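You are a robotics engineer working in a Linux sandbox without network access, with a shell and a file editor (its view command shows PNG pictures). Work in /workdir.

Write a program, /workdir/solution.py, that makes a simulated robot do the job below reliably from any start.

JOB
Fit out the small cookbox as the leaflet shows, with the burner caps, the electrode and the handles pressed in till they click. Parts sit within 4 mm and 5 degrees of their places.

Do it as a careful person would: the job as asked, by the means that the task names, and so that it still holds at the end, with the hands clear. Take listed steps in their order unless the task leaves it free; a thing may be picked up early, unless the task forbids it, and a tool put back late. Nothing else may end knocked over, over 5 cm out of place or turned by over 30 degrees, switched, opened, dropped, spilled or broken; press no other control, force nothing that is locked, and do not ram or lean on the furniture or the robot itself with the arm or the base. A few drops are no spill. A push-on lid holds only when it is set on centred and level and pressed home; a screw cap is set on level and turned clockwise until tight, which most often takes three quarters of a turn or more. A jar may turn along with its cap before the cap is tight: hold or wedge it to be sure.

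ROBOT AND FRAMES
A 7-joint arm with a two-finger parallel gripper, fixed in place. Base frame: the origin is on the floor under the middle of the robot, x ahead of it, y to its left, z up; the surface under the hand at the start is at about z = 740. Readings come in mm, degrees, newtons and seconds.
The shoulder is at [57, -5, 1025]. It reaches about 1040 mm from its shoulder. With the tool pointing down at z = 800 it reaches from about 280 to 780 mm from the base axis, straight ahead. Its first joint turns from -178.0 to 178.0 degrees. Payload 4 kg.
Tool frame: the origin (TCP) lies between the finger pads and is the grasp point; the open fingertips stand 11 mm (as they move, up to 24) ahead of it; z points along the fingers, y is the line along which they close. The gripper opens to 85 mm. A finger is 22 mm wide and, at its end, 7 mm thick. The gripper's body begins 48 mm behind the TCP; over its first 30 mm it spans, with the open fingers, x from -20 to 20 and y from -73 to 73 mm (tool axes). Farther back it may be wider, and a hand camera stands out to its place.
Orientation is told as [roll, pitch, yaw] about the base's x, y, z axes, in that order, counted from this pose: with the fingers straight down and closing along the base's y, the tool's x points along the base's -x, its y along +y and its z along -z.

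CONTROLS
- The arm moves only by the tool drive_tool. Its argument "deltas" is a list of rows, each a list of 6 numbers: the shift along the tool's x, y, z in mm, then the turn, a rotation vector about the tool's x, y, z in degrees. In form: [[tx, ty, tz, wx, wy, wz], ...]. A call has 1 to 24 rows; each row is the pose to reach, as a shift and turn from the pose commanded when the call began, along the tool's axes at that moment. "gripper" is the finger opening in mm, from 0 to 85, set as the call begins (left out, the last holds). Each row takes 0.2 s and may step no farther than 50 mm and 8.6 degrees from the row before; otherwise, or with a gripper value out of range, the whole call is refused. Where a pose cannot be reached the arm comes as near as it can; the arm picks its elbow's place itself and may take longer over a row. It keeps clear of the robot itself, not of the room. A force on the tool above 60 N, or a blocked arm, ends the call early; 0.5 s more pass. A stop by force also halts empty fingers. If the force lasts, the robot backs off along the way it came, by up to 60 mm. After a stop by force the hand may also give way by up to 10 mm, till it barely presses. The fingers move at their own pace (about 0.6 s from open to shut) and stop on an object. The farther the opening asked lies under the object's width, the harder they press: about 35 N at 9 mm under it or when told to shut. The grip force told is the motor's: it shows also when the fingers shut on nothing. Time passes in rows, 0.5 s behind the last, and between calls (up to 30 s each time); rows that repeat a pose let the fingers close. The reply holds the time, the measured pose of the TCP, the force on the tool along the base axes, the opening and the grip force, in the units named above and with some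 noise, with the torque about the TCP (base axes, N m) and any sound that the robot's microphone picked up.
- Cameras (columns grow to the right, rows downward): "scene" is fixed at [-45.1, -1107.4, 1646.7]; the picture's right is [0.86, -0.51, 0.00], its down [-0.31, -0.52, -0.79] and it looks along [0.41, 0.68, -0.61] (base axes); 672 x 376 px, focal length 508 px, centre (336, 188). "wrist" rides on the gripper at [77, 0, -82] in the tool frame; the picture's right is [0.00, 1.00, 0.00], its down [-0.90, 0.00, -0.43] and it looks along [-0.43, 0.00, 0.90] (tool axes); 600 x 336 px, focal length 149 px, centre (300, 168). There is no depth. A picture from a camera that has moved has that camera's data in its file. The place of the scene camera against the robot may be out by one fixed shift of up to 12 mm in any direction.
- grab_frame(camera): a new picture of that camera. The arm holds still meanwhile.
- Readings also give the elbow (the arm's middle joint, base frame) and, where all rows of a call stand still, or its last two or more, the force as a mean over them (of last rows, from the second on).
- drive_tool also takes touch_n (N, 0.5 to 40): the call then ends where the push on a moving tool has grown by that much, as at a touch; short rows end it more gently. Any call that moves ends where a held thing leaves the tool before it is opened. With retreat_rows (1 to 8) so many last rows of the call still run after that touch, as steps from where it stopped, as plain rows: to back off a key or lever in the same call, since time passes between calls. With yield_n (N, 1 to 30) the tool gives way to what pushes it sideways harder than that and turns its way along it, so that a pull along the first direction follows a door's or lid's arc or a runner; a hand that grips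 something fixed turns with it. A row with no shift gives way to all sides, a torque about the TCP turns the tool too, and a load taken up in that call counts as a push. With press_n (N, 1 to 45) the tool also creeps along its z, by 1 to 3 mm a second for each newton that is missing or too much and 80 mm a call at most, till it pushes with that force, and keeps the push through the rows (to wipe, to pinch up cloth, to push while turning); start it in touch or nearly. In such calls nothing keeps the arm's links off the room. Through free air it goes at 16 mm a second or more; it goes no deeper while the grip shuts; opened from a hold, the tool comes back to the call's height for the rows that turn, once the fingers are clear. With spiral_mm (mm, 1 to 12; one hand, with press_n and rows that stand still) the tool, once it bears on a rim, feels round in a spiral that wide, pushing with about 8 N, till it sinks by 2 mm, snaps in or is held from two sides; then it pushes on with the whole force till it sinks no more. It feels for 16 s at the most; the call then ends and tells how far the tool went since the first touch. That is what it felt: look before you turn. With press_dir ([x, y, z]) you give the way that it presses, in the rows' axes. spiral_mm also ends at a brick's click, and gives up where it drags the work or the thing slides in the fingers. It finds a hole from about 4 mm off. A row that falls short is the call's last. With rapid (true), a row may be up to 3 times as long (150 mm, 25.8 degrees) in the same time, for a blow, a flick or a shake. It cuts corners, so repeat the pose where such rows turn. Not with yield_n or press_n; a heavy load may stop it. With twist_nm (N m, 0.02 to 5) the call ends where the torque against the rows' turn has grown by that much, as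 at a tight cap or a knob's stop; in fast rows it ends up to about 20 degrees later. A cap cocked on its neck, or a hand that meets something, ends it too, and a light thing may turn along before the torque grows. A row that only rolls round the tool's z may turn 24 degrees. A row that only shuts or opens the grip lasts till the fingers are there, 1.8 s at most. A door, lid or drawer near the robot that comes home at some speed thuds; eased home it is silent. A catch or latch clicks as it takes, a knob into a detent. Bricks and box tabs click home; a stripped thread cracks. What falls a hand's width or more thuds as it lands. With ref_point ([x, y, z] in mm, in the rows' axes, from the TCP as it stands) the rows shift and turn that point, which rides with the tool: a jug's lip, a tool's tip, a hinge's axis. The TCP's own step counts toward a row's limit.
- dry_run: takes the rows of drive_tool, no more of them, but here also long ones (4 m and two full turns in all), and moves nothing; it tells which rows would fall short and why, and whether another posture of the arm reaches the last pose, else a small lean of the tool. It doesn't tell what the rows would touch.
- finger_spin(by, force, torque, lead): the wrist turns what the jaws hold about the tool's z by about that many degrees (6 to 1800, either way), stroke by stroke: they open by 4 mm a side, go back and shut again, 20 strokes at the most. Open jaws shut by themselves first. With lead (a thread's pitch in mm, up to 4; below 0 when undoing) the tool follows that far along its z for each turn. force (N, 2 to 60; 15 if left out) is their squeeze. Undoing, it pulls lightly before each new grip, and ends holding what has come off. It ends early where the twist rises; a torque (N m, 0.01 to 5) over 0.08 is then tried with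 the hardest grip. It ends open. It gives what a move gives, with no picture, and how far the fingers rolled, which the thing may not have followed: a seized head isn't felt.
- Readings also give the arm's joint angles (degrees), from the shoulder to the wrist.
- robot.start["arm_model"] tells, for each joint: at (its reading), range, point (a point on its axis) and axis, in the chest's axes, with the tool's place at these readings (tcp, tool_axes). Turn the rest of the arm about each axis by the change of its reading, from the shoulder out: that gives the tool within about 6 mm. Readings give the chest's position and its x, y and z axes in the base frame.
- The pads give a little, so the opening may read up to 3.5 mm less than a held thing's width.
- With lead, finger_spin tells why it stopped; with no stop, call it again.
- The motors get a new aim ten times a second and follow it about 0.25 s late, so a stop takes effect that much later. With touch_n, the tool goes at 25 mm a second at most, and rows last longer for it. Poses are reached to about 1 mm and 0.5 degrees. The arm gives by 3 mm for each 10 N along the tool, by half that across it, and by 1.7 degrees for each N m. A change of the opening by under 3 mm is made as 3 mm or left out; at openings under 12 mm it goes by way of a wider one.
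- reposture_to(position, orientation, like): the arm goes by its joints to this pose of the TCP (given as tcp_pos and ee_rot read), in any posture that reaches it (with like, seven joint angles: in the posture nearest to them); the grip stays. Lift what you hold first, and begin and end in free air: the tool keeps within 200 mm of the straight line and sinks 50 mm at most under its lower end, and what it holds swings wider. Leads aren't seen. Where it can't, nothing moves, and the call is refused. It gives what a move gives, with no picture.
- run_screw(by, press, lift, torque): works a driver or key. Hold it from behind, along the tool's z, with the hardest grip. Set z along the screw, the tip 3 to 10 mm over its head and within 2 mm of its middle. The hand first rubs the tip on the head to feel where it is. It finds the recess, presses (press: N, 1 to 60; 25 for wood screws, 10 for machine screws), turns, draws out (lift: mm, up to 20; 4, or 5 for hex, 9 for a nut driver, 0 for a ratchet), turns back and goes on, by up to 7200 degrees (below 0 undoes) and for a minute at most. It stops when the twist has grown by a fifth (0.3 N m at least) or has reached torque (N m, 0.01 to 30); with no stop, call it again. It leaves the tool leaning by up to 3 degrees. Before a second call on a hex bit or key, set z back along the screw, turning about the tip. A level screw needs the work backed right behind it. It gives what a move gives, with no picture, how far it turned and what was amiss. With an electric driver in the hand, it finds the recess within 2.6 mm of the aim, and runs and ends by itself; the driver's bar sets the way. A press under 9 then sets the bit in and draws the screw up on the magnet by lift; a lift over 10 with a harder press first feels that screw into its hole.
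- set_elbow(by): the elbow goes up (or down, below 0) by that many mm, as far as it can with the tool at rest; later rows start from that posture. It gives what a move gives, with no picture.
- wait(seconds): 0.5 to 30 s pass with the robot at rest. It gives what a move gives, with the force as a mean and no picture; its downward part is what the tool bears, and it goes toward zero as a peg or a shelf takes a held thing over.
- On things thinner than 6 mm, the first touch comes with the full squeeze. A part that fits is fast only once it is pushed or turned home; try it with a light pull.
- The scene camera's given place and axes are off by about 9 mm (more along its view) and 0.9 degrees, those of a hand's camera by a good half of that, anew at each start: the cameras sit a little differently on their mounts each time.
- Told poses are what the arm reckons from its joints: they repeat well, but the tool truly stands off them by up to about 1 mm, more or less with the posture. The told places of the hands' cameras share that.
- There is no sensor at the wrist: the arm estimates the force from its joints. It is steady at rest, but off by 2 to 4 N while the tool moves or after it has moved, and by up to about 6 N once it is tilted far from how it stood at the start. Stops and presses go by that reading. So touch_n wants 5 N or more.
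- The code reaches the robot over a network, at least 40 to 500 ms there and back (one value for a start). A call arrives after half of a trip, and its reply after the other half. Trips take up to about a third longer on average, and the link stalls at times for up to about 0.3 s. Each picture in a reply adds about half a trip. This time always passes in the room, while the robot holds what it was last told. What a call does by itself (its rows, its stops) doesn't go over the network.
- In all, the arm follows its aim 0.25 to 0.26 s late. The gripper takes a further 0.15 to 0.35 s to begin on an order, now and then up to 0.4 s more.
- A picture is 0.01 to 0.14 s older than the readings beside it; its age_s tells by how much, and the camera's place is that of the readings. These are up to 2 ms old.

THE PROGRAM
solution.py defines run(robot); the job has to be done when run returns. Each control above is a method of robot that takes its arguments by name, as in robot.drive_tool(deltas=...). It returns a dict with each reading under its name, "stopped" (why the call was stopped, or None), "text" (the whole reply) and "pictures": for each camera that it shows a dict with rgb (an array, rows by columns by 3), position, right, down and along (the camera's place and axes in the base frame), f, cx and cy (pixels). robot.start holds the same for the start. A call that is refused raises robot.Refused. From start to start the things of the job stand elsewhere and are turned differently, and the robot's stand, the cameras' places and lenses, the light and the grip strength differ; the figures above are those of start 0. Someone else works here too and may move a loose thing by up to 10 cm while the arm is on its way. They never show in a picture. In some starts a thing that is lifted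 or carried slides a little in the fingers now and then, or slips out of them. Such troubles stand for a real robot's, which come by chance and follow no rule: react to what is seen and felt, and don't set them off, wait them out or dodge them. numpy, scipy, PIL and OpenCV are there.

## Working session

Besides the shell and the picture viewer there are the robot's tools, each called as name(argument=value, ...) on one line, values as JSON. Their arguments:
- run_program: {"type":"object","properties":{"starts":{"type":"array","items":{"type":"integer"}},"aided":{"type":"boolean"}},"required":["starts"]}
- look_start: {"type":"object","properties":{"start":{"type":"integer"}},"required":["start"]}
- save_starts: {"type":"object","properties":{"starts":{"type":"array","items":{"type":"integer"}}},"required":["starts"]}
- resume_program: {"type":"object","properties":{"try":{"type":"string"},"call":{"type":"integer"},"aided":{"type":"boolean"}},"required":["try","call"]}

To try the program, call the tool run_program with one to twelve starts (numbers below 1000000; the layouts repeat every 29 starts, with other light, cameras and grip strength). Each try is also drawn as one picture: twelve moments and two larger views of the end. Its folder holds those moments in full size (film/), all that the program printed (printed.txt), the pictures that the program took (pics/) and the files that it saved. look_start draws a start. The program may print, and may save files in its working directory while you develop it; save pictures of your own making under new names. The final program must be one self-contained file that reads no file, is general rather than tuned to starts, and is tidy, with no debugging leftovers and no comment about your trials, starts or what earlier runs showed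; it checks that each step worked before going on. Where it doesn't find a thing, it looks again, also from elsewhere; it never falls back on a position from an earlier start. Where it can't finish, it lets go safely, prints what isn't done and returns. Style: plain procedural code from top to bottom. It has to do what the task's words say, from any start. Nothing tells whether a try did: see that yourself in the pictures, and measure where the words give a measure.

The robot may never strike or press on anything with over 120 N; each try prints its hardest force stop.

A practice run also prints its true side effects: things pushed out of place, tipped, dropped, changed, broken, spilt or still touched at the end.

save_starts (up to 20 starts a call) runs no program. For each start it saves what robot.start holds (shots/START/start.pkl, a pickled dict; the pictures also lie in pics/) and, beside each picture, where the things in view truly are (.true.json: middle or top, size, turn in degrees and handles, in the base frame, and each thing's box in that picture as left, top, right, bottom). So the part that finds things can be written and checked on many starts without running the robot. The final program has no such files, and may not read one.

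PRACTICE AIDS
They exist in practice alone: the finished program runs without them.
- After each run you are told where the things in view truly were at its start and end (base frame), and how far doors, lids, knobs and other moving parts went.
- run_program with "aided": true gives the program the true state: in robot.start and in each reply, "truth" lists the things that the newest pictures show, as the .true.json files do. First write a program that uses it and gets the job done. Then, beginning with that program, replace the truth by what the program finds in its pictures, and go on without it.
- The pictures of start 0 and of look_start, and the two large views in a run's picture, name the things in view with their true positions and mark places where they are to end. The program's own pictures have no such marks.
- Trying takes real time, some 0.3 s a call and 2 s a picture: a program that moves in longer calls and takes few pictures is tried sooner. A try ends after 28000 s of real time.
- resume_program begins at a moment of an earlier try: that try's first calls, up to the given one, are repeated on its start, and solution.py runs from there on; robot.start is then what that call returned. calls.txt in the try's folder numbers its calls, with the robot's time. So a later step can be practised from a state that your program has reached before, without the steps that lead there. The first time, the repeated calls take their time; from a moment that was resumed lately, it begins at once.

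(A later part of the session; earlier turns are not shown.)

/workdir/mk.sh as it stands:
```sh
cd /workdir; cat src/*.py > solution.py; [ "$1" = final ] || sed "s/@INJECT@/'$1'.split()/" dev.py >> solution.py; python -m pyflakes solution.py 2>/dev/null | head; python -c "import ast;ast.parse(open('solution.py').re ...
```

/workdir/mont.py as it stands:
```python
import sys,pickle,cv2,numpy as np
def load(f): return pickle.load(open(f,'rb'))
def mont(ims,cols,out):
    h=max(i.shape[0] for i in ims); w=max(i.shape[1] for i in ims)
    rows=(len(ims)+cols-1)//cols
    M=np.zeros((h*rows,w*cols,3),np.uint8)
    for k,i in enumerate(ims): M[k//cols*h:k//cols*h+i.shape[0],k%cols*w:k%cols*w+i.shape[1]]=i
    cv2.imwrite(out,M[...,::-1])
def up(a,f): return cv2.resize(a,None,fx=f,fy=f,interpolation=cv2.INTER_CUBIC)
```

run_program(starts=[110,111,112,113,114,115,116,117,118,119,120,121])

```text
start 110: the program ran to its end; ended at 1292 s after 768 calls; force stops 0; side effects: none; picture: runs/024_start110/film.png
truly, at the start (base frame, mm): short burner middle [349.0, 369.0, 759.0], turned 180.0 degrees; small grate middle [395.0, -360.0, 745.0], turned 10.0 degrees; short burner middle [403.0, 369.0, 759.0], turned 180.0 degrees; small grate middle [582.0, -326.0, 745.0], turned -170.0 degrees; short heat tent middle [462.0, 364.0, 752.0], turned 2.0 degrees; short heat tent middle [559.0, 372.0, 752.0], turned 7.0 degrees; short heat tent middle [707.0, 392.0, 752.0], turned 38.0 degrees; crossover tube middle [418.0, 95.0, 747.0], turned -92.0 degrees; burner cap middle [400.0, 208.0, 749.0], turned -41.0 degrees; burner cap middle [452.0, -187.0, 749.0], turned -120.0 degrees; carry handle middle [416.0, -29.0, 757.0], turned 163.0 degrees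; carry handle middle [345.0, -163.0, 750.0], turned 56.0 degrees; spark electrode middle [306.0, 290.0, 760.0], turned -135.0 degrees; small cookbox middle [569.0, 41.0, 786.0], turned -90.0 degrees
truly, at the end (base frame, mm): small grate middle [569.0, -26.0, 827.0], turned 90.0 degrees; small grate middle [569.0, 108.0, 827.0], turned -90.0 degrees; short heat tent middle [568.0, 41.0, 806.0], turned -90.0 degrees; short heat tent middle [569.0, -31.0, 806.0], turned -90.0 degrees; short heat tent middle [569.0, 113.0, 806.0], turned 90.0 degrees; crossover tube middle [589.0, 40.0, 778.0], turned -90.0 degrees; carry handle middle [569.0, -114.0, 823.0], turned -90.0 degrees; carry handle middle [569.0, 196.0, 823.0], turned 90.0 degrees; small cookbox middle [569.0, 41.0, 786.0], turned -90.0 degrees
The tent slipped out of the fingers.
The grate slipped out of the fingers.
The handle slipped out of the fingers.
The handle slipped out of the fingers.
The cookbox is fitted out.

start 111: the program ran to its end; ended at 765 s after 456 calls; force stops 0; side effects: none; picture: runs/024_start111/film.png
truly, at the start (base frame, mm): short burner middle [163.0, 401.0, 759.0], turned -135.0 degrees; small grate middle [689.0, -86.0, 745.0], turned 42.0 degrees; short burner middle [201.0, 440.0, 759.0], turned -135.0 degrees; small grate middle [814.0, 153.0, 745.0], turned 32.0 degrees; short heat tent middle [278.0, 472.0, 752.0], turned -149.0 degrees; short heat tent middle [335.0, 536.0, 752.0], turned 43.0 degrees; short heat tent middle [394.0, 672.0, 752.0], turned -140.0 degrees; crossover tube middle [358.0, 299.0, 747.0], turned -43.0 degrees; burner cap middle [235.0, 321.0, 749.0], turned -122.0 degrees; burner cap middle [579.0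, 17.0, 749.0], turned -23.0 degrees; carry handle middle [450.0, 188.0, 757.0], turned 20.0 degrees; carry handle middle [450.0, 110.0, 763.0], turned 45.0 degrees; spark electrode middle [277.0, 342.0, 760.0], turned 11.0 degrees; small cookbox middle [550.0, 325.0, 786.0], turned -45.0 degrees
truly, at the end (base frame, mm): small grate middle [503.0, 372.0, 827.0], turned 135.0 degrees; small grate middle [598.0, 278.0, 827.0], turned 135.0 degrees; short heat tent middle [499.0, 377.0, 806.0], turned 135.0 degrees; short heat tent middle [550.0, 325.0, 806.0], turned -45.0 degrees; short heat tent middle [602.0, 275.0, 806.0], turned 135.0 degrees; crossover tube middle [564.0, 339.0, 778.0], turned -45.0 degrees; carry handle middle [441.0, 435.0, 823.0], turned -45.0 degrees; carry handle middle [660.0, 216.0, 823.0], turned 135.0 degrees; small cookbox middle [550.0, 325.0, 786.0], turned -45.0 degrees
The cookbox is fitted out.

start 112: the program ran to its end; ended at 794 s after 481 calls; force stops 0; side effects: none; picture: runs/024_start112/film.png
truly, at the start (base frame, mm): short burner middle [385.0, 549.0, 751.0], turned 25.0 degrees; small grate middle [451.0, -225.0, 745.0], turned 1.0 degrees; short burner middle [353.0, 332.0, 750.0], turned 176.0 degrees; small grate middle [668.0, -231.0, 745.0], turned 180.0 degrees; short heat tent middle [542.0, 441.0, 752.0], turned 2.0 degrees; short heat tent middle [622.0, 441.0, 752.0], turned 0.0 degrees; short heat tent middle [764.0, 383.0, 752.0], turned -86.0 degrees; crossover tube middle [468.0, 161.0, 747.0], turned 73.0 degrees; burner cap middle [454.0, 310.0, 749.0], turned -101.0 degrees; burner cap middle [406.0, 280.0, 749.0], turned -6.0 degrees; carry handle middle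 [396.0, 169.0, 763.0], turned 0.0 degrees; carry handle middle [396.0, 10.0, 763.0], turned 0.0 degrees; spark electrode middle [433.0, 432.0, 764.0], turned -49.0 degrees; small cookbox middle [619.0, 91.0, 786.0], turned -90.0 degrees
truly, at the end (base frame, mm): short burner middle [617.0, 19.0, 778.0], turned -90.0 degrees; small grate middle [619.0, 23.0, 827.0], turned 90.0 degrees; short burner middle [617.0, 163.0, 778.0], turned -90.0 degrees; small grate middle [619.0, 158.0, 827.0], turned -90.0 degrees; short heat tent middle [619.0, 19.0, 806.0], turned -90.0 degrees; short heat tent middle [618.0, 91.0, 806.0], turned -90.0 degrees; short heat tent middle [619.0, 163.0, 806.0], turned -90.0 degrees; crossover tube middle [639.0, 91.0, 778.0], turned 90.0 degrees; carry handle middle [619.0, -64.0, 823.0], turned -90.0 degrees; carry handle middle [619.0, 246.0, 823.0], turned -90.0 degrees; small cookbox middle [619.0, 91.0, 786.0], turned -90.0 degrees
The cookbox is fitted out.

start 113: the program ran to its end; ended at 986 s after 496 calls; force stops 0; side effects: none; picture: runs/024_start113/film.png
truly, at the start (base frame, mm): short burner middle [408.0, 346.0, 750.0], turned -6.0 degrees; small grate middle [495.0, -439.0, 745.0], turned -173.0 degrees; short burner middle [503.0, 269.0, 759.0], turned 180.0 degrees; small grate middle [756.0, -421.0, 745.0], turned 36.0 degrees; short heat tent middle [570.0, 272.0, 752.0], turned -3.0 degrees; short heat tent middle [733.0, 256.0, 752.0], turned -1.0 degrees; short heat tent middle [867.0, 339.0, 752.0], turned -9.0 degrees; crossover tube middle [506.0, 69.0, 747.0], turned -60.0 degrees; burner cap middle [498.0, -28.0, 749.0], turned 16.0 degrees; carry handle middle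 [446.0, 19.0, 763.0], turned 0.0 degrees; carry handle middle [494.0, -233.0, 759.0], turned -134.0 degrees; spark electrode middle [492.0, 159.0, 760.0], turned -8.0 degrees; small cookbox middle [669.0, -59.0, 786.0], turned -90.0 degrees
truly, at the end (base frame, mm): small grate middle [670.0, 9.0, 827.0], turned -90.0 degrees; small grate middle [670.0, -126.0, 827.0], turned 90.0 degrees; short heat tent middle [670.0, 14.0, 806.0], turned -90.0 degrees; short heat tent middle [669.0, -58.0, 806.0], turned -90.0 degrees; short heat tent middle [669.0, -131.0, 806.0], turned -90.0 degrees; crossover tube middle [689.0, -58.0, 778.0], turned 90.0 degrees; carry handle middle [669.0, -214.0, 823.0], turned -90.0 degrees; carry handle middle [669.0, 96.0, 823.0], turned -90.0 degrees; small cookbox middle [669.0, -59.0, 786.0], turned -90.0 degrees
The cookbox is fitted out.

start 114: the program ran to its end; ended at 577 s after 311 calls; force stops 0; side effects: none; picture: runs/024_start114/film.png
truly, at the start (base frame, mm): short burner middle [267.0, 542.0, 750.0], turned 180.0 degrees; small grate middle [348.0, -174.0, 745.0], turned -2.0 degrees; short burner middle [353.0, 469.0, 759.0], turned 180.0 degrees; small grate middle [604.0, -226.0, 745.0], turned 94.0 degrees; short heat tent middle [419.0, 474.0, 752.0], turned -9.0 degrees; short heat tent middle [520.0, 515.0, 752.0], turned -10.0 degrees; short heat tent middle [637.0, 505.0, 752.0], turned 7.0 degrees; crossover tube middle [372.0, 203.0, 747.0], turned 78.0 degrees; burner cap middle [341.0, 103.0, 749.0], turned -137.0 degrees; burner cap middle [378.0, 26.0, 749.0], turned 123.0 degrees; carry handle middle [296.0, 219.0, 763.0], turned 0.0 degrees; carry handle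 middle [312.0, -30.0, 757.0], turned 97.0 degrees; spark electrode middle [366.0, 327.0, 760.0], turned -112.0 degrees
truly, at the end (base frame, mm): short burner middle [517.0, 68.0, 778.0], turned -90.0 degrees; small grate middle [348.0, -174.0, 745.0], turned -2.0 degrees; short burner middle [327.0, -365.0, 822.0], turned 149.0 degrees; small grate middle [604.0, -226.0, 745.0], turned 94.0 degrees; short heat tent middle [419.0, 474.0, 752.0], turned -9.0 degrees; short heat tent middle [520.0, 515.0, 752.0], turned -10.0 degrees; short heat tent middle [637.0, 505.0, 752.0], turned 7.0 degrees; crossover tube middle [372.0, 203.0, 747.0], turned 78.0 degrees; burner cap middle [341.0, 103.0, 749.0], turned -137.0 degrees; burner cap middle [378.0, 26.0, 749.0], turned 123.0 degrees; carry handle middle [296.0, 219.0, 763.0], turned 0.0 degrees; carry handle middle [312.0, -30.0, 757.0], turned 97.0 degrees; spark electrode middle [366.0, 327.0, 760.0], turned -112.0 degrees; small cookbox middle [519.0, 141.0, 786.0], turned -90.0 degrees; cookbox leaflet middle [751.0, 105.0, 873.0], turned -91.0 degrees
The burner slipped out of the fingers.
Not fitted: 1 x burner, 2 x cap, 1 x tube, 1 x electrode, 3 x tent, 2 x grate, 2 x handle

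start 115: the program ran to its end; ended at 1252 s after 726 calls; force stops 0; side effects: none; picture: runs/024_start115/film.png
truly, at the start (base frame, mm): short burner middle [349.0, 319.0, 759.0], turned 180.0 degrees; small grate middle [431.0, -427.0, 745.0], turned 2.0 degrees; short burner middle [403.0, 319.0, 759.0], turned 180.0 degrees; small grate middle [680.0, -343.0, 745.0], turned 92.0 degrees; short heat tent middle [474.0, 299.0, 752.0], turned -2.0 degrees; short heat tent middle [548.0, 291.0, 752.0], turned 0.0 degrees; short heat tent middle [777.0, 245.0, 752.0], turned -75.0 degrees; crossover tube middle [297.0, 29.0, 747.0], turned 93.0 degrees; burner cap middle [421.0, 155.0, 749.0], turned 54.0 degrees; burner cap middle [484.0, -218.0, 749.0], turned -41.0 degrees; carry handle middle [346.0, 69.0, 763.0], turned 0.0 degrees; carry handle middle [407.0, 21.0, 757.0], turned 11.0 degrees; spark electrode middle [600.0, 350.0, 760.0], turned 4.0 degrees; small cookbox middle [569.0, -9.0, 786.0], turned -90.0 degrees
truly, at the end (base frame, mm): small grate middle [570.0, 59.0, 827.0], turned 90.0 degrees; small grate middle [569.0, -76.0, 827.0], turned 90.0 degrees; short heat tent middle [569.0, -10.0, 806.0], turned -90.0 degrees; short heat tent middle [567.0, 63.0, 806.0], turned 90.0 degrees; short heat tent middle [569.0, -81.0, 806.0], turned -90.0 degrees; crossover tube middle [590.0, -10.0, 778.0], turned -90.0 degrees; carry handle middle [569.0, -164.0, 823.0], turned -90.0 degrees; carry handle middle [569.0, 146.0, 823.0], turned 90.0 degrees; small cookbox middle [569.0, -9.0, 786.0], turned -90.0 degrees
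The tent slipped out of the fingers.
The cookbox is fitted out.

start 116: the program ran to its end; ended at 742 s after 472 calls; force stops 0; side effects: none; picture: runs/024_start116/film.png
truly, at the start (base frame, mm): short burner middle [389.0, 365.0, 754.0], turned -166.0 degrees; small grate middle [436.0, -461.0, 745.0], turned -22.0 degrees; short burner middle [453.0, 269.0, 759.0], turned 180.0 degrees; small grate middle [678.0, -434.0, 745.0], turned -8.0 degrees; short heat tent middle [528.0, 258.0, 752.0], turned -166.0 degrees; short heat tent middle [649.0, 278.0, 752.0], turned 12.0 degrees; short heat tent middle [797.0, 265.0, 752.0], turned 23.0 degrees; crossover tube middle [453.0, -10.0, 747.0], turned -69.0 degrees; burner cap middle [437.0, 119.0, 749.0], turned 82.0 degrees; burner cap middle [410.0, 169.0, 749.0], turned 131.0 degrees; carry handle middle [396.0, 19.0, 763.0], turned 0.0 degrees; carry handle middle [457.0, -274.0, 757.0], turned -69.0 degrees; spark electrode middle [476.0, 72.0, 760.0], turned -43.0 degrees; small cookbox middle [619.0, -59.0, 786.0], turned -90.0 degrees
truly, at the end (base frame, mm): small grate middle [619.0, 9.0, 827.0], turned 90.0 degrees; small grate middle [620.0, -126.0, 827.0], turned 90.0 degrees; short heat tent middle [619.0, -59.0, 806.0], turned 90.0 degrees; short heat tent middle [619.0, 14.0, 806.0], turned -90.0 degrees; short heat tent middle [619.0, -130.0, 806.0], turned 90.0 degrees; crossover tube middle [639.0, -58.0, 778.0], turned 90.0 degrees; carry handle middle [619.0, -214.0, 823.0], turned -90.0 degrees; carry handle middle [619.0, 96.0, 823.0], turned -90.0 degrees; small cookbox middle [619.0, -59.0, 786.0], turned -90.0 degrees
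The cookbox is fitted out.

start 117: the program ran to its end; ended at 884 s after 505 calls; force stops 0; side effects: none; picture: runs/024_start117/film.png
truly, at the start (base frame, mm): short burner middle [226.0, 376.0, 750.0], turned 123.0 degrees; small grate middle [562.0, -24.0, 745.0], turned 45.0 degrees; short burner middle [235.0, 596.0, 750.0], turned -136.0 degrees; small grate middle [807.0, 106.0, 745.0], turned 93.0 degrees; short heat tent middle [159.0, 510.0, 752.0], turned 42.0 degrees; short heat tent middle [475.0, 550.0, 752.0], turned 49.0 degrees; short heat tent middle [303.0, 601.0, 752.0], turned 46.0 degrees; crossover tube middle [311.0, 295.0, 747.0], turned 143.0 degrees; burner cap middle [340.0, 481.0, 749.0], turned -159.0 degrees; carry handle middle [70.0, 347.0, 750.0], turned 46.0 degrees; carry handle middle [379.0, 110.0, 763.0], turned 45.0 degrees; spark electrode middle [422.0, 189.0, 760.0], turned -163.0 degrees; small cookbox middle [479.0, 325.0, 786.0], turned -45.0 degrees
truly, at the end (base frame, mm): small grate middle [433.0, 374.0, 827.0], turned 135.0 degrees; small grate middle [529.0, 278.0, 827.0], turned 135.0 degrees; short heat tent middle [479.0, 325.0, 806.0], turned -45.0 degrees; short heat tent middle [530.0, 274.0, 806.0], turned -45.0 degrees; short heat tent middle [429.0, 377.0, 806.0], turned -45.0 degrees; crossover tube middle [494.0, 339.0, 778.0], turned -45.0 degrees; carry handle middle [370.0, 435.0, 823.0], turned 135.0 degrees; carry handle middle [589.0, 216.0, 823.0], turned 135.0 degrees; small cookbox middle [479.0, 325.0, 786.0], turned -45.0 degrees
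The cookbox is fitted out.

start 118: the program ran to its end; ended at 872 s after 464 calls; force stops 0; side effects: none; picture: runs/024_start118/film.png
truly, at the start (base frame, mm): short burner middle [299.0, 469.0, 759.0], turned 180.0 degrees; small grate middle [325.0, -176.0, 745.0], turned 2.0 degrees; short burner middle [353.0, 469.0, 759.0], turned 180.0 degrees; small grate middle [643.0, -278.0, 745.0], turned -147.0 degrees; short heat tent middle [420.0, 448.0, 752.0], turned -2.0 degrees; short heat tent middle [491.0, 432.0, 752.0], turned 2.0 degrees; short heat tent middle [648.0, 433.0, 752.0], turned -166.0 degrees; crossover tube middle [368.0, 260.0, 747.0], turned -69.0 degrees; burner cap middle [356.0, 158.0, 749.0], turned -123.0 degrees; burner cap middle [323.0, 344.0, 749.0], turned -157.0 degrees; carry handle middle [254.0, 0.0, 757.0], turned -171.0 degrees; carry handle middle [255.0, 133.0, 757.0], turned 177.0 degrees; spark electrode middle [249.0, 411.0, 760.0], turned -22.0 degrees
truly, at the end (base frame, mm): small grate middle [519.0, 209.0, 827.0], turned 90.0 degrees; small grate middle [520.0, 75.0, 827.0], turned -90.0 degrees; short heat tent middle [519.0, 70.0, 806.0], turned -90.0 degrees; short heat tent middle [519.0, 142.0, 806.0], turned -90.0 degrees; short heat tent middle [519.0, 214.0, 806.0], turned 90.0 degrees; crossover tube middle [539.0, 141.0, 778.0], turned -90.0 degrees; carry handle middle [519.0, 296.0, 823.0], turned -90.0 degrees; carry handle middle [519.0, -14.0, 823.0], turned 90.0 degrees; small cookbox middle [519.0, 141.0, 786.0], turned -90.0 degrees; cookbox leaflet middle [767.0, 87.0, 873.0], turned -86.0 degrees
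The cookbox is fitted out.

start 119: the program ran to its end; ended at 921 s after 516 calls; force stops 0; side effects: none; picture: runs/024_start119/film.png
truly, at the start (base frame, mm): short burner middle [414.0, 245.0, 751.0], turned -6.0 degrees; small grate middle [521.0, -434.0, 745.0], turned -10.0 degrees; short burner middle [503.0, 269.0, 759.0], turned 180.0 degrees; small grate middle [812.0, -382.0, 745.0], turned -90.0 degrees; short heat tent middle [599.0, 278.0, 752.0], turned 0.0 degrees; short heat tent middle [665.0, 273.0, 752.0], turned 3.0 degrees; short heat tent middle [754.0, 358.0, 752.0], turned 166.0 degrees; crossover tube middle [533.0, 18.0, 747.0], turned -84.0 degrees; burner cap middle [470.0, 134.0, 749.0], turned 132.0 degrees; burner cap middle [485.0, -194.0, 749.0], turned 34.0 degrees; carry handle middle [446.0, 19.0, 763.0], turned 0.0 degrees; carry handle middle [412.0, -160.0, 757.0], turned -2.0 degrees; spark electrode middle [549.0, 165.0, 760.0], turned -61.0 degrees
truly, at the end (base frame, mm): small grate middle [670.0, 9.0, 827.0], turned 90.0 degrees; small grate middle [669.0, -126.0, 827.0], turned -90.0 degrees; short heat tent middle [669.0, 13.0, 806.0], turned -90.0 degrees; short heat tent middle [669.0, -59.0, 806.0], turned -90.0 degrees; short heat tent middle [669.0, -130.0, 806.0], turned 90.0 degrees; crossover tube middle [689.0, -59.0, 778.0], turned 90.0 degrees; carry handle middle [669.0, -214.0, 823.0], turned -90.0 degrees; carry handle middle [669.0, 96.0, 823.0], turned 90.0 degrees; small cookbox middle [669.0, -59.0, 786.0], turned -90.0 degrees; cookbox leaflet middle [903.0, -58.0, 873.0], turned -87.0 degrees
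The cookbox is fitted out.

start 120: the program ran to its end; ended at 841 s after 478 calls; force stops 0; side effects: none; picture: runs/024_start120/film.png
truly, at the start (base frame, mm): short burner middle [299.0, 469.0, 759.0], turned 180.0 degrees; small grate middle [325.0, -205.0, 745.0], turned 171.0 degrees; short burner middle [353.0, 469.0, 759.0], turned 180.0 degrees; small grate middle [587.0, -230.0, 745.0], turned 95.0 degrees; short heat tent middle [417.0, 508.0, 752.0], turned 3.0 degrees; short heat tent middle [498.0, 575.0, 752.0], turned -178.0 degrees; short heat tent middle [696.0, 459.0, 752.0], turned 22.0 degrees; crossover tube middle [253.0, 145.0, 747.0], turned -98.0 degrees; burner cap middle [346.0, 57.0, 749.0], turned -180.0 degrees; burner cap middle [358.0, -37.0, 749.0], turned 28.0 degrees; carry handle middle [437.0, 370.0, 757.0], turned 74.0 degrees; carry handle middle [575.0, -104.0, 757.0], turned 53.0 degrees; spark electrode middle [378.0, 47.0, 760.0], turned -170.0 degrees; small cookbox middle [519.0, 141.0, 786.0], turned -90.0 degrees
truly, at the end (base frame, mm): small grate middle [519.0, 208.0, 827.0], turned -90.0 degrees; small grate middle [519.0, 73.0, 827.0], turned 90.0 degrees; short heat tent middle [519.0, 141.0, 806.0], turned -90.0 degrees; short heat tent middle [519.0, 69.0, 806.0], turned 90.0 degrees; short heat tent middle [518.0, 213.0, 806.0], turned -90.0 degrees; crossover tube middle [539.0, 141.0, 778.0], turned -90.0 degrees; carry handle middle [519.0, 296.0, 823.0], turned 90.0 degrees; carry handle middle [519.0, -14.0, 823.0], turned 90.0 degrees; small cookbox middle [519.0, 141.0, 786.0], turned -90.0 degrees
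The cookbox is fitted out.

start 121: the program ran to its end; ended at 1553 s after 743 calls; force stops 0; side effects: none; picture: runs/024_start121/film.png
truly, at the start (base frame, mm): short burner middle [499.0, 269.0, 759.0], turned 180.0 degrees; small grate middle [535.0, -386.0, 745.0], turned 4.0 degrees; short burner middle [553.0, 269.0, 759.0], turned 180.0 degrees; small grate middle [786.0, -441.0, 745.0], turned 93.0 degrees; short heat tent middle [619.0, 273.0, 752.0], turned 6.0 degrees; short heat tent middle [715.0, 275.0, 752.0], turned -14.0 degrees; short heat tent middle [848.0, 261.0, 752.0], turned -171.0 degrees; crossover tube middle [571.0, -122.0, 747.0], turned 96.0 degrees; burner cap middle [634.0, 135.0, 749.0], turned 78.0 degrees; carry handle middle [476.0, 131.0, 750.0], turned -79.0 degrees; carry handle middle [496.0, -140.0, 763.0], turned 0.0 degrees; spark electrode middle [462.0, 197.0, 760.0], turned 135.0 degrees
truly, at the end (base frame, mm): small grate middle [535.0, -386.0, 745.0], turned 4.0 degrees; short burner middle [716.0, -131.0, 778.0], turned -90.0 degrees; small grate middle [786.0, -441.0, 745.0], turned 93.0 degrees; short heat tent middle [719.0, 14.0, 806.0], turned -90.0 degrees; short heat tent middle [721.0, 370.0, 752.0], turned -178.0 degrees; short heat tent middle [719.0, -58.0, 806.0], turned 90.0 degrees; crossover tube middle [740.0, -59.0, 778.0], turned 90.0 degrees; carry handle middle [499.0, 150.0, 750.0], turned 120.0 degrees; carry handle middle [496.0, -140.0, 763.0], turned 0.0 degrees; small cookbox middle [719.0, -59.0, 786.0], turned -90.0 degrees
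The tent slipped out of the fingers.
The tent slipped out of the fingers.
The tent slipped out of the fingers.
The tent slipped out of the fingers.
The tent slipped out of the fingers.
Not fitted: 1 x tent, 2 x grate, 2 x handle
```

View /workdir/runs/024_start114/film.png

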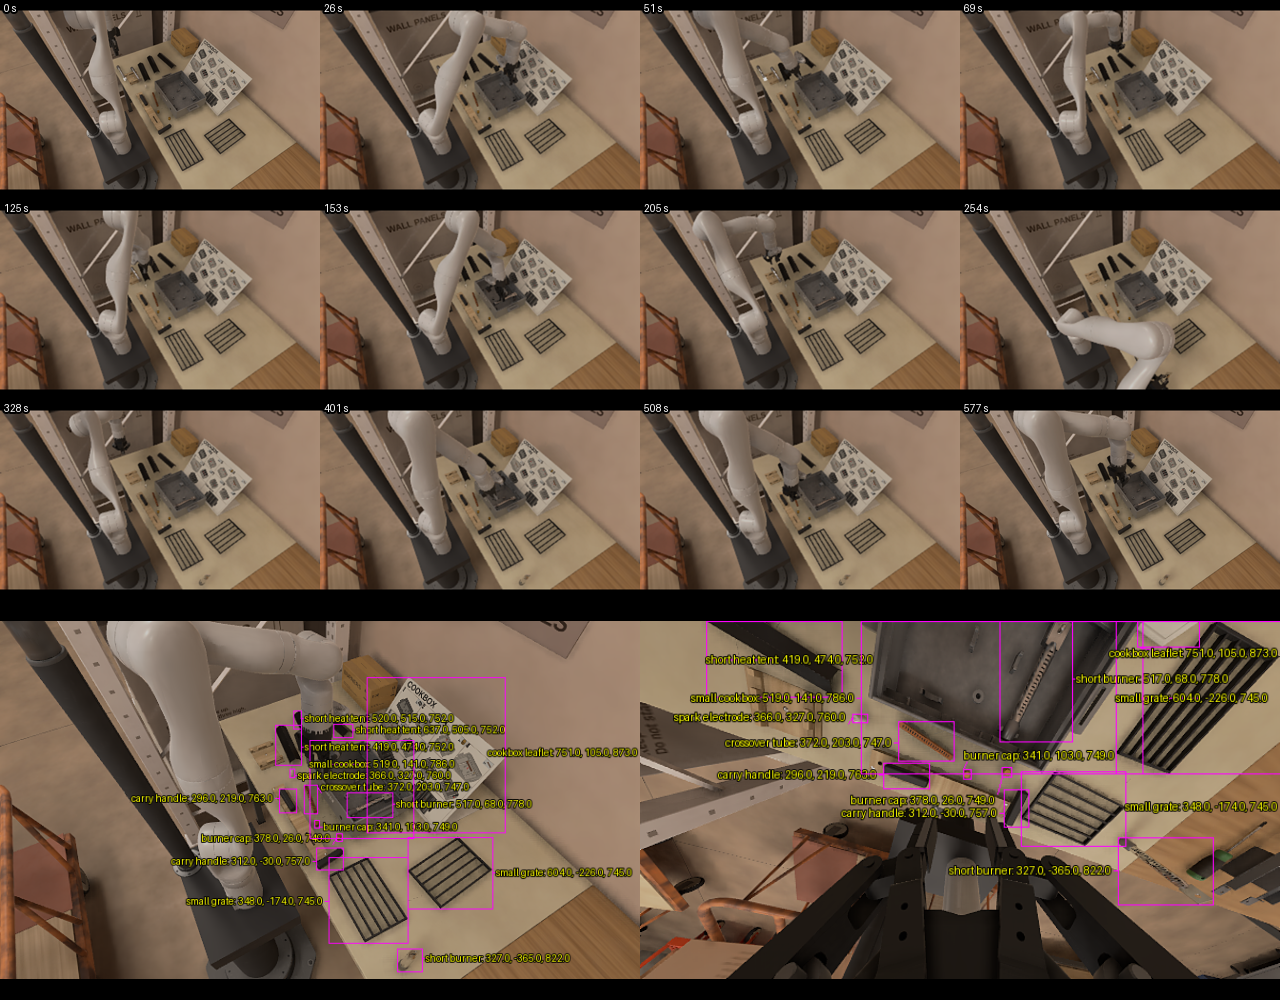

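View /workdir/runs/024_start121/film.png

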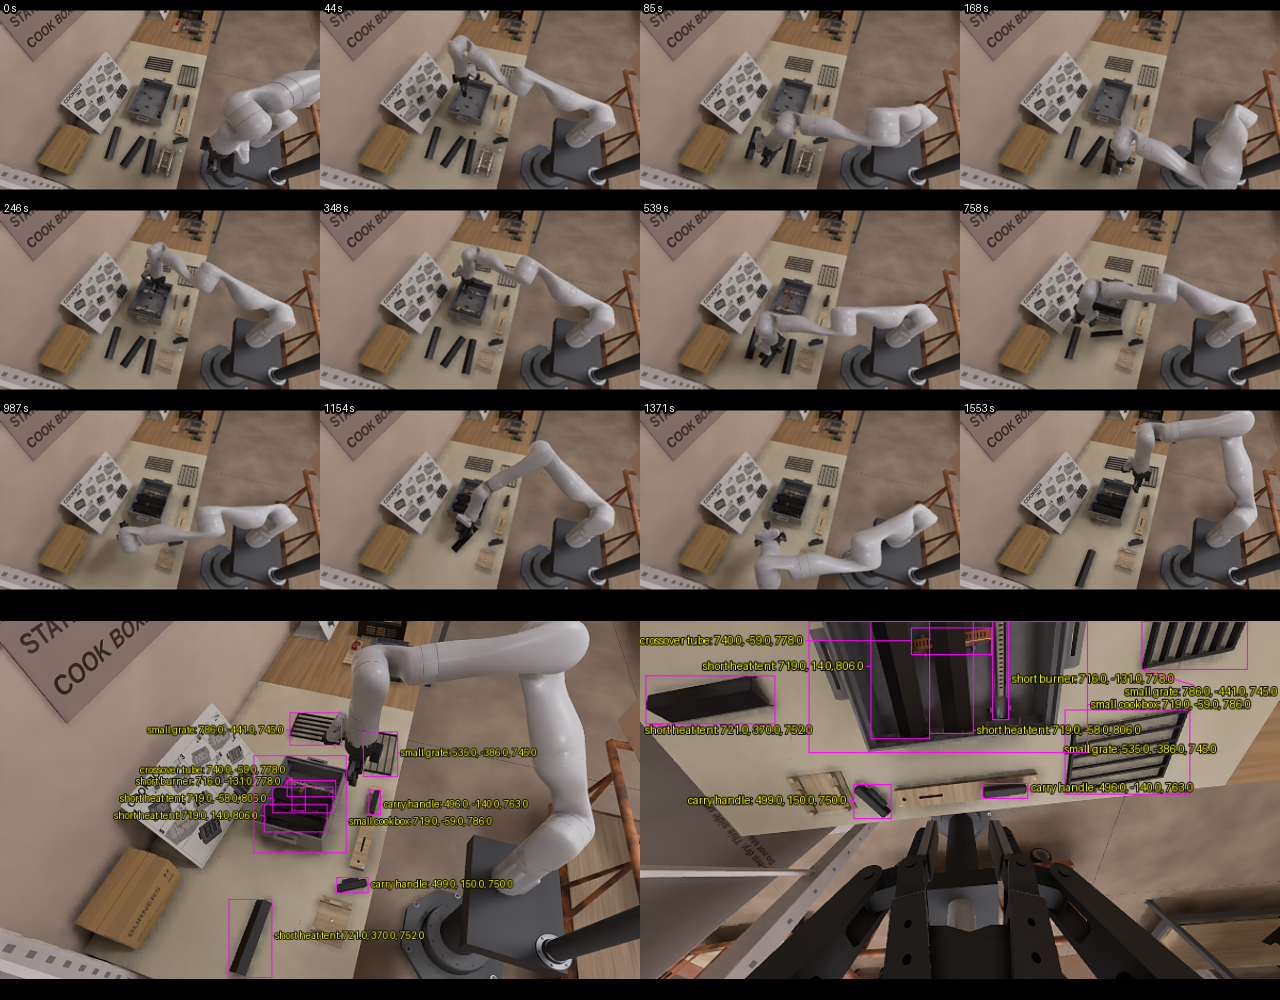

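```bash
cd /workdir; ls runs/024_start114 runs/024_start114/pics | head -20; ls runs/024_start114/pics | wc -l; cat runs/024_start114/pics/$(ls runs/024_start114/pics | grep json | tail -1); cat off.py
```

```text
runs/024_start114:
calls.txt
film
film.png
pics
printed.txt
solution.py

runs/024_start114/pics:
000_scene.json
000_scene.png
000_wrist.json
000_wrist.png
002_wrist.json
002_wrist.png
005_wrist.json
005_wrist.png
007_wrist.json
007_wrist.png
010_wrist.json
284
{"position": [402.6, 289.5, 985.2], "right": [0.6451, -0.7641, 0.0023], "down": [-0.6912, -0.5824, 0.4278], "along": [-0.3255, -0.2776, -0.9038], "f": 148.6, "cx": 300.0, "cy": 168.0, "age_s": 0.034}import glob,pickle,time,sys
from mont import load,mont,up
for f_ in sorted(glob.glob('/workdir/src/*.py')): exec(compile(open(f_).read(),f_,'exec'))
np.set_printoptions(suppress=True,precision=2,linewidth=200)
S.shoulder=np.array([60,0,1025.]); S.mount=np.eye(4); S.table=740.
def views_of(D):
    V=[]
    for p in D:
        S.tool=p['tool']; S.gap=p['gap']; v=make_view(p); v.raw=p['rgb']; v.tag=p.get('tag'); mask_hand(v,10); V.append(v)
    return V
def over(v,things,f=2,gain=1.3,crop=None,hand=True):
    a=np.clip(up(v.raw,f)*gain,0,255).astype(np.uint8)
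    for t in things:
        i=shown_edges(t,v,[o for o in things if o is not t],False)
        if len(i):
            for x,y in ((project(v,apply(t.pose,t.shape.points[i]))+.5)*f).astype(int): a[y,x]=(0,255,0)
    if hand: a[cv2.morphologyEx(cv2.resize(v.clear,None,fx=f,fy=f),cv2.MORPH_GRADIENT,np.ones((2,2)))>0]=(255,0,255)
    if crop is not None:
        c=((project(v,crop[0])+.5)*f).astype(int); w,h=crop[1:]; x=int(np.clip(c[0]-w//2,0,a.shape[1]-w)); y=int(np.clip(c[1]-h//2,0,a.shape[0]-h)); a=a[y:y+h,x:x+w]
    return a
RUNS={int(f.split('start')[1].split('/')[0]):f for f in sorted(glob.glob('/workdir/runs/01[12]_start*/views.pkl'))}
RUNS=dict(sorted(RUNS.items()))
BOX=[b for _,b in load('/workdir/boxes.pkl')]
KN={'short burner':'burner','burner cap':'cap','crossover tube':'tube','spark electrode':'electrode','short heat tent':'tent','small grate':'grate','carry handle':'handle','small cookbox':'box'}
def truths(D):
    T={}
    for p in D:
        for t in p['truth']:
            if t['name'] in KN and not any(k[0]==t['name'] and norm(np.subtract(k[1],t['centre']))<4 for k in T): T[t['name'],tuple(t['centre'])]=dict(t,kind=KN[t['name']])
    return list(T.values())
def ready(s):
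    D=load(RUNS[s]); S.mount,S.table_colour,B,S.camera=load('/workdir/cal.pkl')[s]; V=views_of(D)
    for v in V: mask_hand(v)
    S.box=make_thing('box',B); S.things=[S.box]; S.table=B[2,3]
    return V,truths(D)
def as_old(v,frame):
    L=inv(frame)@v.told@S.mount
    return dict(rgb=v.raw,position=L[:3,3],right=L[:3,0],down=L[:3,1],along=L[:3,2],f=v.focal,cx=300,cy=168)
def tpose(t):
    return shift(*t['centre'])@turn(z=t['yaw']+{'tube':0}.get(t['kind'],90))
def rview(run,n):
    p=load(f'/workdir/runs/{run}/p{n:03d}.pkl'); f=sorted(glob.glob(f'/workdir/runs/{run}/pics/*_wrist.png'),key=lambda f:int(f.split('/')[-1].split('_')[0]))[n]
    p['rgb']=cv2.imread(f)[...,::-1].copy(); S.tool=p['tool']; S.gap=p['gap']; v=make_view(p); v.raw=p['rgb']; v.truth=p['truth']; mask_hand(v); return v
def restore(run,n):
    p=load(f'/workdir/runs/{run}/p{n:03d}.pkl'); st=p['state']
    for k in('mount','table_colour','camera','frame','in_hand','failed'): setattr(S,k,st[k])
    S.box=make_thing('box',st['box']); S.good_fit=0.45; S.box_seen=S.box.pose; S.things=[]; S.mistaken=[]; S.random=np.random.default_rng(0)
    for k,po,se,sc in st['things']: t=make_thing(k,po); t.seat=se; t.score=sc; S.things.append(t)
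    S.aim=S.tool=p['tool']; S.gap=S.held_gap=p['gap']; S.held=st['held'] and make_thing(st['held'],S.tool@S.in_hand)
    try: z=np.load(f'/workdir/runs/{run}/table.npz'); S.top,S.tall=z['top'],z['tall']; S.inland=2*(cv2.distanceTransform(S.top,cv2.DIST_L2,5)-cv2.distanceTransform(1-S.top,cv2.DIST_L2,5))
    except OSError: pass
    S.reply={'joint angles':[0]*7}
def tposes(v): return [dict(t,kind=KN[t['name']]) for t in v.truth if t['name'] in KN]
def over(v,things,f=2,gain=1.3,crop=None,hand=False):
    a=np.clip(255*(np.clip(up(v.raw,f)/255,0,1))**(1/gain),0,255).astype(np.uint8)
    for t in things:
        i=shown_edges(t,v,[o for o in things if o is not t],False)
        if len(i):
            P=t.shape.points[i]; A=t.shape.along[i]*0.3
            for p,q in zip(*[((project(v,apply(t.pose,P+s*A))+.5)*f-.5).round().astype(int) for s in(1,-1)]): cv2.line(a,tuple(map(int,p)),tuple(map(int,q)),(0,255,0))
    if crop is not None:
        c=((project(v,crop[0])+.5)*f).astype(int); w,h=crop[1:]; x=int(np.clip(c[0]-w//2,0,a.shape[1]-w)); y=int(np.clip(c[1]-h//2,0,a.shape[0]-h)); a=a[y:y+h,x:x+w]
    return a
def ortho(v,pose,xr,yr,z,res=10,gain=2):
    g=np.moveaxis(np.mgrid[xr[1]:xr[0]:-1/res,yr[1]:yr[0]:-1/res],0,-1); P=np.dstack([g,np.full(g.shape[:2],z)])
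    a=np.uint8(255*np.clip(sample(np.float32(v.raw),project(v,apply(pose,P)),cv2.INTER_CUBIC)/255,0,1)**(1/gain))
    for x in range(int(xr[0])//5*5+5,int(xr[1]),5): r=int((xr[1]-x)*res); a[r,:25]=(0,255,0); cv2.putText(a,str(x),(26,r+4),0,.35,(0,255,0))
    for y in range(int(yr[0])//5*5+5,int(yr[1]),5): r=int((yr[1]-y)*res); a[:15,r]=(0,255,0); cv2.putText(a,str(y),(r-8,26),0,.35,(0,255,0))
    return a
def box_sets(run):
    import re
    return [14]+[int(m) for m in re.findall(r' p(\d+) +(?:sits_right|confirm True)',open(f'/workdir/runs/{run}/log.txt').read())]
```

```bash
cd /workdir && cp solution.py old/final_v1.py && cp -r src old/src_v1 && bash mk.sh ""
```

```text
1942 solution.py
```

run_program(starts=[114,121], aided=true)

```text
start 114: the program ran to its end; ended at 837 s after 525 calls; force stops 0; side effects: none; picture: runs/025_start114/film.png
truly, at the start (base frame, mm): short burner middle [267.0, 542.0, 750.0], turned 180.0 degrees; small grate middle [348.0, -174.0, 745.0], turned -2.0 degrees; short burner middle [353.0, 469.0, 759.0], turned 180.0 degrees; small grate middle [604.0, -226.0, 745.0], turned 94.0 degrees; short heat tent middle [419.0, 474.0, 752.0], turned -9.0 degrees; short heat tent middle [520.0, 515.0, 752.0], turned -10.0 degrees; short heat tent middle [637.0, 505.0, 752.0], turned 7.0 degrees; crossover tube middle [372.0, 203.0, 747.0], turned 78.0 degrees; burner cap middle [341.0, 103.0, 749.0], turned -137.0 degrees; burner cap middle [378.0, 26.0, 749.0], turned 123.0 degrees; carry handle middle [296.0, 219.0, 763.0], turned 0.0 degrees; carry handle middle [312.0, -30.0, 757.0], turned 97.0 degrees; spark electrode middle [366.0, 327.0, 760.0], turned -112.0 degrees
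truly, at the end (base frame, mm): small grate middle [520.0, 208.0, 827.0], turned 90.0 degrees; small grate middle [520.0, 74.0, 827.0], turned 90.0 degrees; short heat tent middle [520.0, 141.0, 806.0], turned -90.0 degrees; short heat tent middle [519.0, 69.0, 806.0], turned -90.0 degrees; short heat tent middle [520.0, 213.0, 806.0], turned -90.0 degrees; crossover tube middle [539.0, 141.0, 778.0], turned 90.0 degrees; carry handle middle [519.0, 296.0, 823.0], turned -90.0 degrees; carry handle middle [519.0, -14.0, 823.0], turned 90.0 degrees; small cookbox middle [519.0, 141.0, 786.0], turned -90.0 degrees; cookbox leaflet middle [751.0, 105.0, 873.0], turned -91.0 degrees
The tent slipped out of the fingers.
The cookbox is fitted out.

start 121: the program ran to its end; ended at 550 s after 273 calls; force stops 0; side effects: none; picture: runs/025_start121/film.png
truly, at the start (base frame, mm): short burner middle [499.0, 269.0, 759.0], turned 180.0 degrees; small grate middle [535.0, -386.0, 745.0], turned 4.0 degrees; short burner middle [553.0, 269.0, 759.0], turned 180.0 degrees; small grate middle [786.0, -441.0, 745.0], turned 93.0 degrees; short heat tent middle [619.0, 273.0, 752.0], turned 6.0 degrees; short heat tent middle [715.0, 275.0, 752.0], turned -14.0 degrees; short heat tent middle [848.0, 261.0, 752.0], turned -171.0 degrees; crossover tube middle [571.0, -122.0, 747.0], turned 96.0 degrees; burner cap middle [634.0, 135.0, 749.0], turned 78.0 degrees; carry handle middle [476.0, 131.0, 750.0], turned -79.0 degrees; carry handle middle [496.0, -140.0, 763.0], turned 0.0 degrees; spark electrode middle [462.0, 197.0, 760.0], turned 135.0 degrees
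truly, at the end (base frame, mm): short burner middle [717.0, 14.0, 778.0], turned -90.0 degrees; small grate middle [535.0, -386.0, 745.0], turned 4.0 degrees; short burner middle [716.0, -131.0, 778.0], turned -90.0 degrees; small grate middle [786.0, -441.0, 745.0], turned 93.0 degrees; short heat tent middle [619.0, 273.0, 752.0], turned 6.0 degrees; short heat tent middle [715.0, 275.0, 752.0], turned -14.0 degrees; short heat tent middle [848.0, 261.0, 752.0], turned -171.0 degrees; crossover tube middle [584.0, -122.0, 746.0], turned 93.0 degrees; burner cap middle [788.0, 13.0, 788.0], turned -43.0 degrees; carry handle middle [476.0, 131.0, 750.0], turned -79.0 degrees; carry handle middle [496.0, -140.0, 763.0], turned 0.0 degrees; spark electrode middle [462.0, 197.0, 760.0], turned 135.0 degrees; small cookbox middle [719.0, -59.0, 786.0], turned -90.0 degrees
The burner slipped out of the fingers.
The tube slipped out of the fingers.
Not fitted: 1 x tube, 1 x electrode, 3 x tent, 2 x grate, 2 x handle
```

```bash
cd /workdir && python story.py 025; cat lg.sh; bash lg.sh 025_start121 330 600 | cut -c1-220
```

```text
== 025_start114 L27 837 c525 p179  END cpu 169
  171 cap SEAT hit4 conf- SEAT gone pick- SEAT
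  580 ten SEAT drop SEAT
== 025_start121 L5 550 c273 p102  END cpu 122
  180 bur SEAT pick- SEAT
  397 tub SLIDE SEAT drop hu(19,1.5 e2/-71) st(71,1.5 e7/-19) NONE NONE NONE NONE NONE NONE GAVEUP
awk -v a=$2 -v b=$3 '$1>=a && $1<=b' runs/$1/log.txt | sed 's/  */ /g; s/array//; s/\[ /[/g' | grep -v "${4:-zzz}" | cut -c1-150
 330 c153 p57 press (True, ([70.9, 71.9, 44.5]), [3.5, 0.2, 4.6]) 
 344 c164 p61 check_box True [0.2 -0.2 -0.1] s0.51 TRUE[-0.4 -0.2] y0.0 t0 
 344 c164 p61 confirm True cap s1.00 TRUE[0. -0.1 -0.8] t0 
 344 c164 p61 seat True 
 354 c170 p64 study cap [-85.4 193.8 8.9] yaw-38 tilt0 s2.07 TRUE[-0.2 -0. -0.6] t0 views 3 
 354 c170 p64 >> seat cap cost 1.1 lean 10,10 grip [-3. 1.7 20.5] to [68.6 -71.9 48.1] yaw30 tilt0
 359 c173 p65 reach_for (([0.3, -0.1, -0. ]), 's0.80', 'TRUE[-0.2 -0. -0.6] t0') 
 364 c176 p66 look_in_hand [0.5 -0. 0.1 -0. 0. -0. ] s0.78 TRUE[-0.3 0.4 -0.9] t1 
 366 c177 p66 pick (True, 15.7) 
 371 c180 p67 look_in_hand [-0.1 0. -0.2 0. 0. 0. ] s0.82 TRUE[-0.5 -0.4 -1.6] t0 
 371 c180 p67 check_box True [-0.3 0.1 -0. ] s0.55 TRUE[-0.2 -0.2] y0.1 t0 
 377 c183 p67 feel (True, 'left -0.7', ([69.4, -72.2, 50.3])) 
 377 c184 p67 ! heard: snap F [-10.3, 1.8, 30.4] gap 15.7 
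 383 c187 p67 press (True, ([71.4, -72.1, 44.8]), [2.7, -0.5, 5.2]) 
 397 c197 p71 check_box True [0.4 -0.1 0. ] s0.51 TRUE[-0.5 -0.2] y0.0 t0 
 397 c197 p71 confirm True cap s1.00 TRUE[0. -0.1 -0.9] t0 
 397 c197 p71 seat True 
 414 c203 p74 study tube [-148.3 -63.1 7. ] yaw97 tilt0 s1.83 TRUE[0. -0.2 -0.8] y-0.5 t0 views 3 
 414 c203 p74 >> slide tube cost 7.6 lean 0,0 grip [0. 0. 29.7] to [-178.8 -73. 7. ] yaw97 tilt0
 421 c206 p75 reach_for (([0., 0., 0.]), 's0.00', 'TRUE[0. -0.2 -0.8] y-0.5 t0') 
 425 c207 p75 feel (True, 'left -0.4', '') 
 431 c211 p75 slide True 
 441 c217 p78 study tube [-179.6 -72.7 7.1] yaw99 tilt0 s1.94 TRUE[-0.7 0.4 -0.8] y-0.4 t0 views 3 
 441 c217 p78 >> seat tube cost 3.2 lean 0,0 grip [0. 0. 19.5] to [20.1 0.1 37.9] yaw90 tilt0
 448 c220 p79 reach_for (([0.3, -0.2, -0. ]), 's0.67', 'TRUE[-0.7 0.4 -0.8] y-0.4 t0') 
 454 c224 p80 look_in_hand [-0.5 -0.1 0.1 -0. -0. -0. ] s0.64 TRUE[-0.9 0.5 -0.4] y0.4 t0 
 456 c225 p80 pick (True, 12.1) 
 456 c226 p80 ! stopped in row 6: the held thing left the tool F [0.1, 0.1, 0.4] gap 0.0 ([571.6, -120.5, 880.7], [0.0, -0.1, 98.1], [17.6, 48.2, 58.0
 458 c226 p80 travel ('FAILED', '[20. -0.4 82.6] yaw-90 tilt180', '[-147.7 -61.8 140. ] yaw-82 tilt180') 
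 458 c226 p80 seat False 
 472 c236 p84 check_box True [-0.1 -0. 0. ] s0.49 TRUE[-0.4 -0.1] y0.0 t0 
 472 c236 p84 hunt tube [-136.1 -63.7 7. ] yaw-85 tilt19 s1.51 TRUE[0.8 0.4 -1.8] y-2.1 t90 [6s]
 472 c236 p84 study tube [-133. -64.5 12.1] yaw-85 tilt71 s1.53 TRUE[-2.3 1.3 -6.8] y-2.2 t90 views 4 
 472 c236 p84 search tube missing False [8s]
 472 c236 p84 next_move NONE tube 
 490 c242 p87 update_things +tube [-133.9 -63.2 10.4] yaw93 tilt0 s1.69 TRUE[-1.5 -0.1 -5.2] y-0.4 t90; -tube 
 490 c242 p87 study tube [-134.7 -63. 5.9] yaw94 tilt90 s1.79 TRUE[-0.6 -0.3 -0.6] y-0.6 t90 views 3 
 490 c242 p87 next_move NONE tube 
 502 c248 p90 study tube [-134.3 -63.4 5.9] yaw94 tilt90 s1.75 TRUE[-1. 0.2 -0.7] y-0.9 t90 views 3 
 502 c248 p90 next_move NONE tube 
 513 c254 p93 study tube [-134.4 -63.1 6. ] yaw94 tilt90 s1.76 TRUE[-0.9 -0.2 -0.7] y-0.5 t90 views 3 
 513 c254 p93 next_move NONE tube 
 525 c260 p96 study tube [-134.5 -63.2 6. ] yaw94 tilt90 s1.71 TRUE[-0.8 -0. -0.7] y-0.7 t90 views 3 
 525 c260 p96 next_move NONE tube 
 537 c266 p99 study tube [-134.4 -63.2 6. ] yaw94 tilt90 s1.77 TRUE[-0.9 -0. -0.7] y-0.6 t90 views 3 
 537 c266 p99 next_move NONE tube 
 547 c272 p102 study tube [-134.5 -63. 6. ] yaw94 tilt90 s1.71 TRUE[-0.9 -0.2 -0.8] y-0.5 t90 views 3 
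 547 c272 p102 GAVE UP tube
 550 c273 p102 END cpu 122
```

```bash
cd /workdir && cat > trk.py <<'EOF'
import sys,glob,json,numpy as np
run=sys.argv[1]; t0,t1=float(sys.argv[2]),float(sys.argv[3])
C=[l.split() for l in open(f'runs/{run}/calls.txt')]
T={int(c[0]):float(c[1]) for c in C}
last=0
for f in sorted(glob.glob(f'runs/{run}/pics/*_wrist.json')):
    n=int(f.split('/')[-1].split('_')[0]); j=json.load(open(f))
    if n and t0<=T[n]<=t1:
        R=np.c_[j['right'],j['down'],j['along']]@np.array([[0,1,0],[-.9,0,-.43],[-.43,0,.9]])
        p=np.array(j['position'])-R@[77,0,-82]
        print(n,'+%d'%(n-last),'%.0fs'%T[n],p.round(0),'lean %.0f'%np.degrees(np.arccos(min(1,-R[2,2]/np.linalg.norm(R[:,2])))),'yaw %.0f'%np.degrees(np.arctan2(R[1,0],R[0,0])))
    last=n
EOF
python trk.py 024_start114 150 330
```

```text
68 +3 152s [411. 405. 834.] lean 20 yaw 148
70 +2 153s [443. 506. 839.] lean 0 yaw 148
72 +2 157s [385. 385. 840.] lean 0 yaw 58
76 +4 166s [272. 566. 789.] lean 6 yaw 90
79 +3 169s [270. 566. 767.] lean 6 yaw 90
85 +6 180s [492.  74. 831.] lean 20 yaw 180
96 +11 200s [423.  55. 906.] lean 22 yaw -0
98 +2 202s [490.  55. 939.] lean 8 yaw -0
100 +2 205s [490. 224. 940.] lean 8 yaw -0
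102 +2 208s [425. 225. 906.] lean 22 yaw -0
105 +3 210s [295. 483. 859.] lean 25 yaw 10
107 +2 215s [313. 383. 840.] lean 0 yaw 13
109 +2 222s [296. 393. 840.] lean 0 yaw 103
114 +5 236s [352. 475. 796.] lean 10 yaw -89
117 +3 239s [353. 475. 773.] lean 10 yaw -89
124 +7 255s [337. 550. 838.] lean 0 yaw -77
126 +2 256s [335. 470. 839.] lean 20 yaw -76
128 +2 260s [361. 476. 841.] lean 25 yaw 58
131 +3 270s [359. 473. 845.] lean 25 yaw 58
133 +2 272s [272. 446. 841.] lean 0 yaw 12
135 +2 276s [282. 486. 858.] lean 25 yaw 58
139 +4 295s [364. 464. 799.] lean 36 yaw 80
142 +3 296s [360. 463. 777.] lean 36 yaw 80
149 +7 315s [ 305. -369.  840.] lean 58 yaw -170
157 +8 326s [ 337. -282.  905.] lean 0 yaw -99
159 +2 328s [ 373. -307.  923.] lean 25 yaw -54Traceback (most recent call last):
  File "/workdir/trk.py", line 8, in <module>
    if n and t0<=T[n]<=t1:
                 ~^^^
KeyError: 313
```

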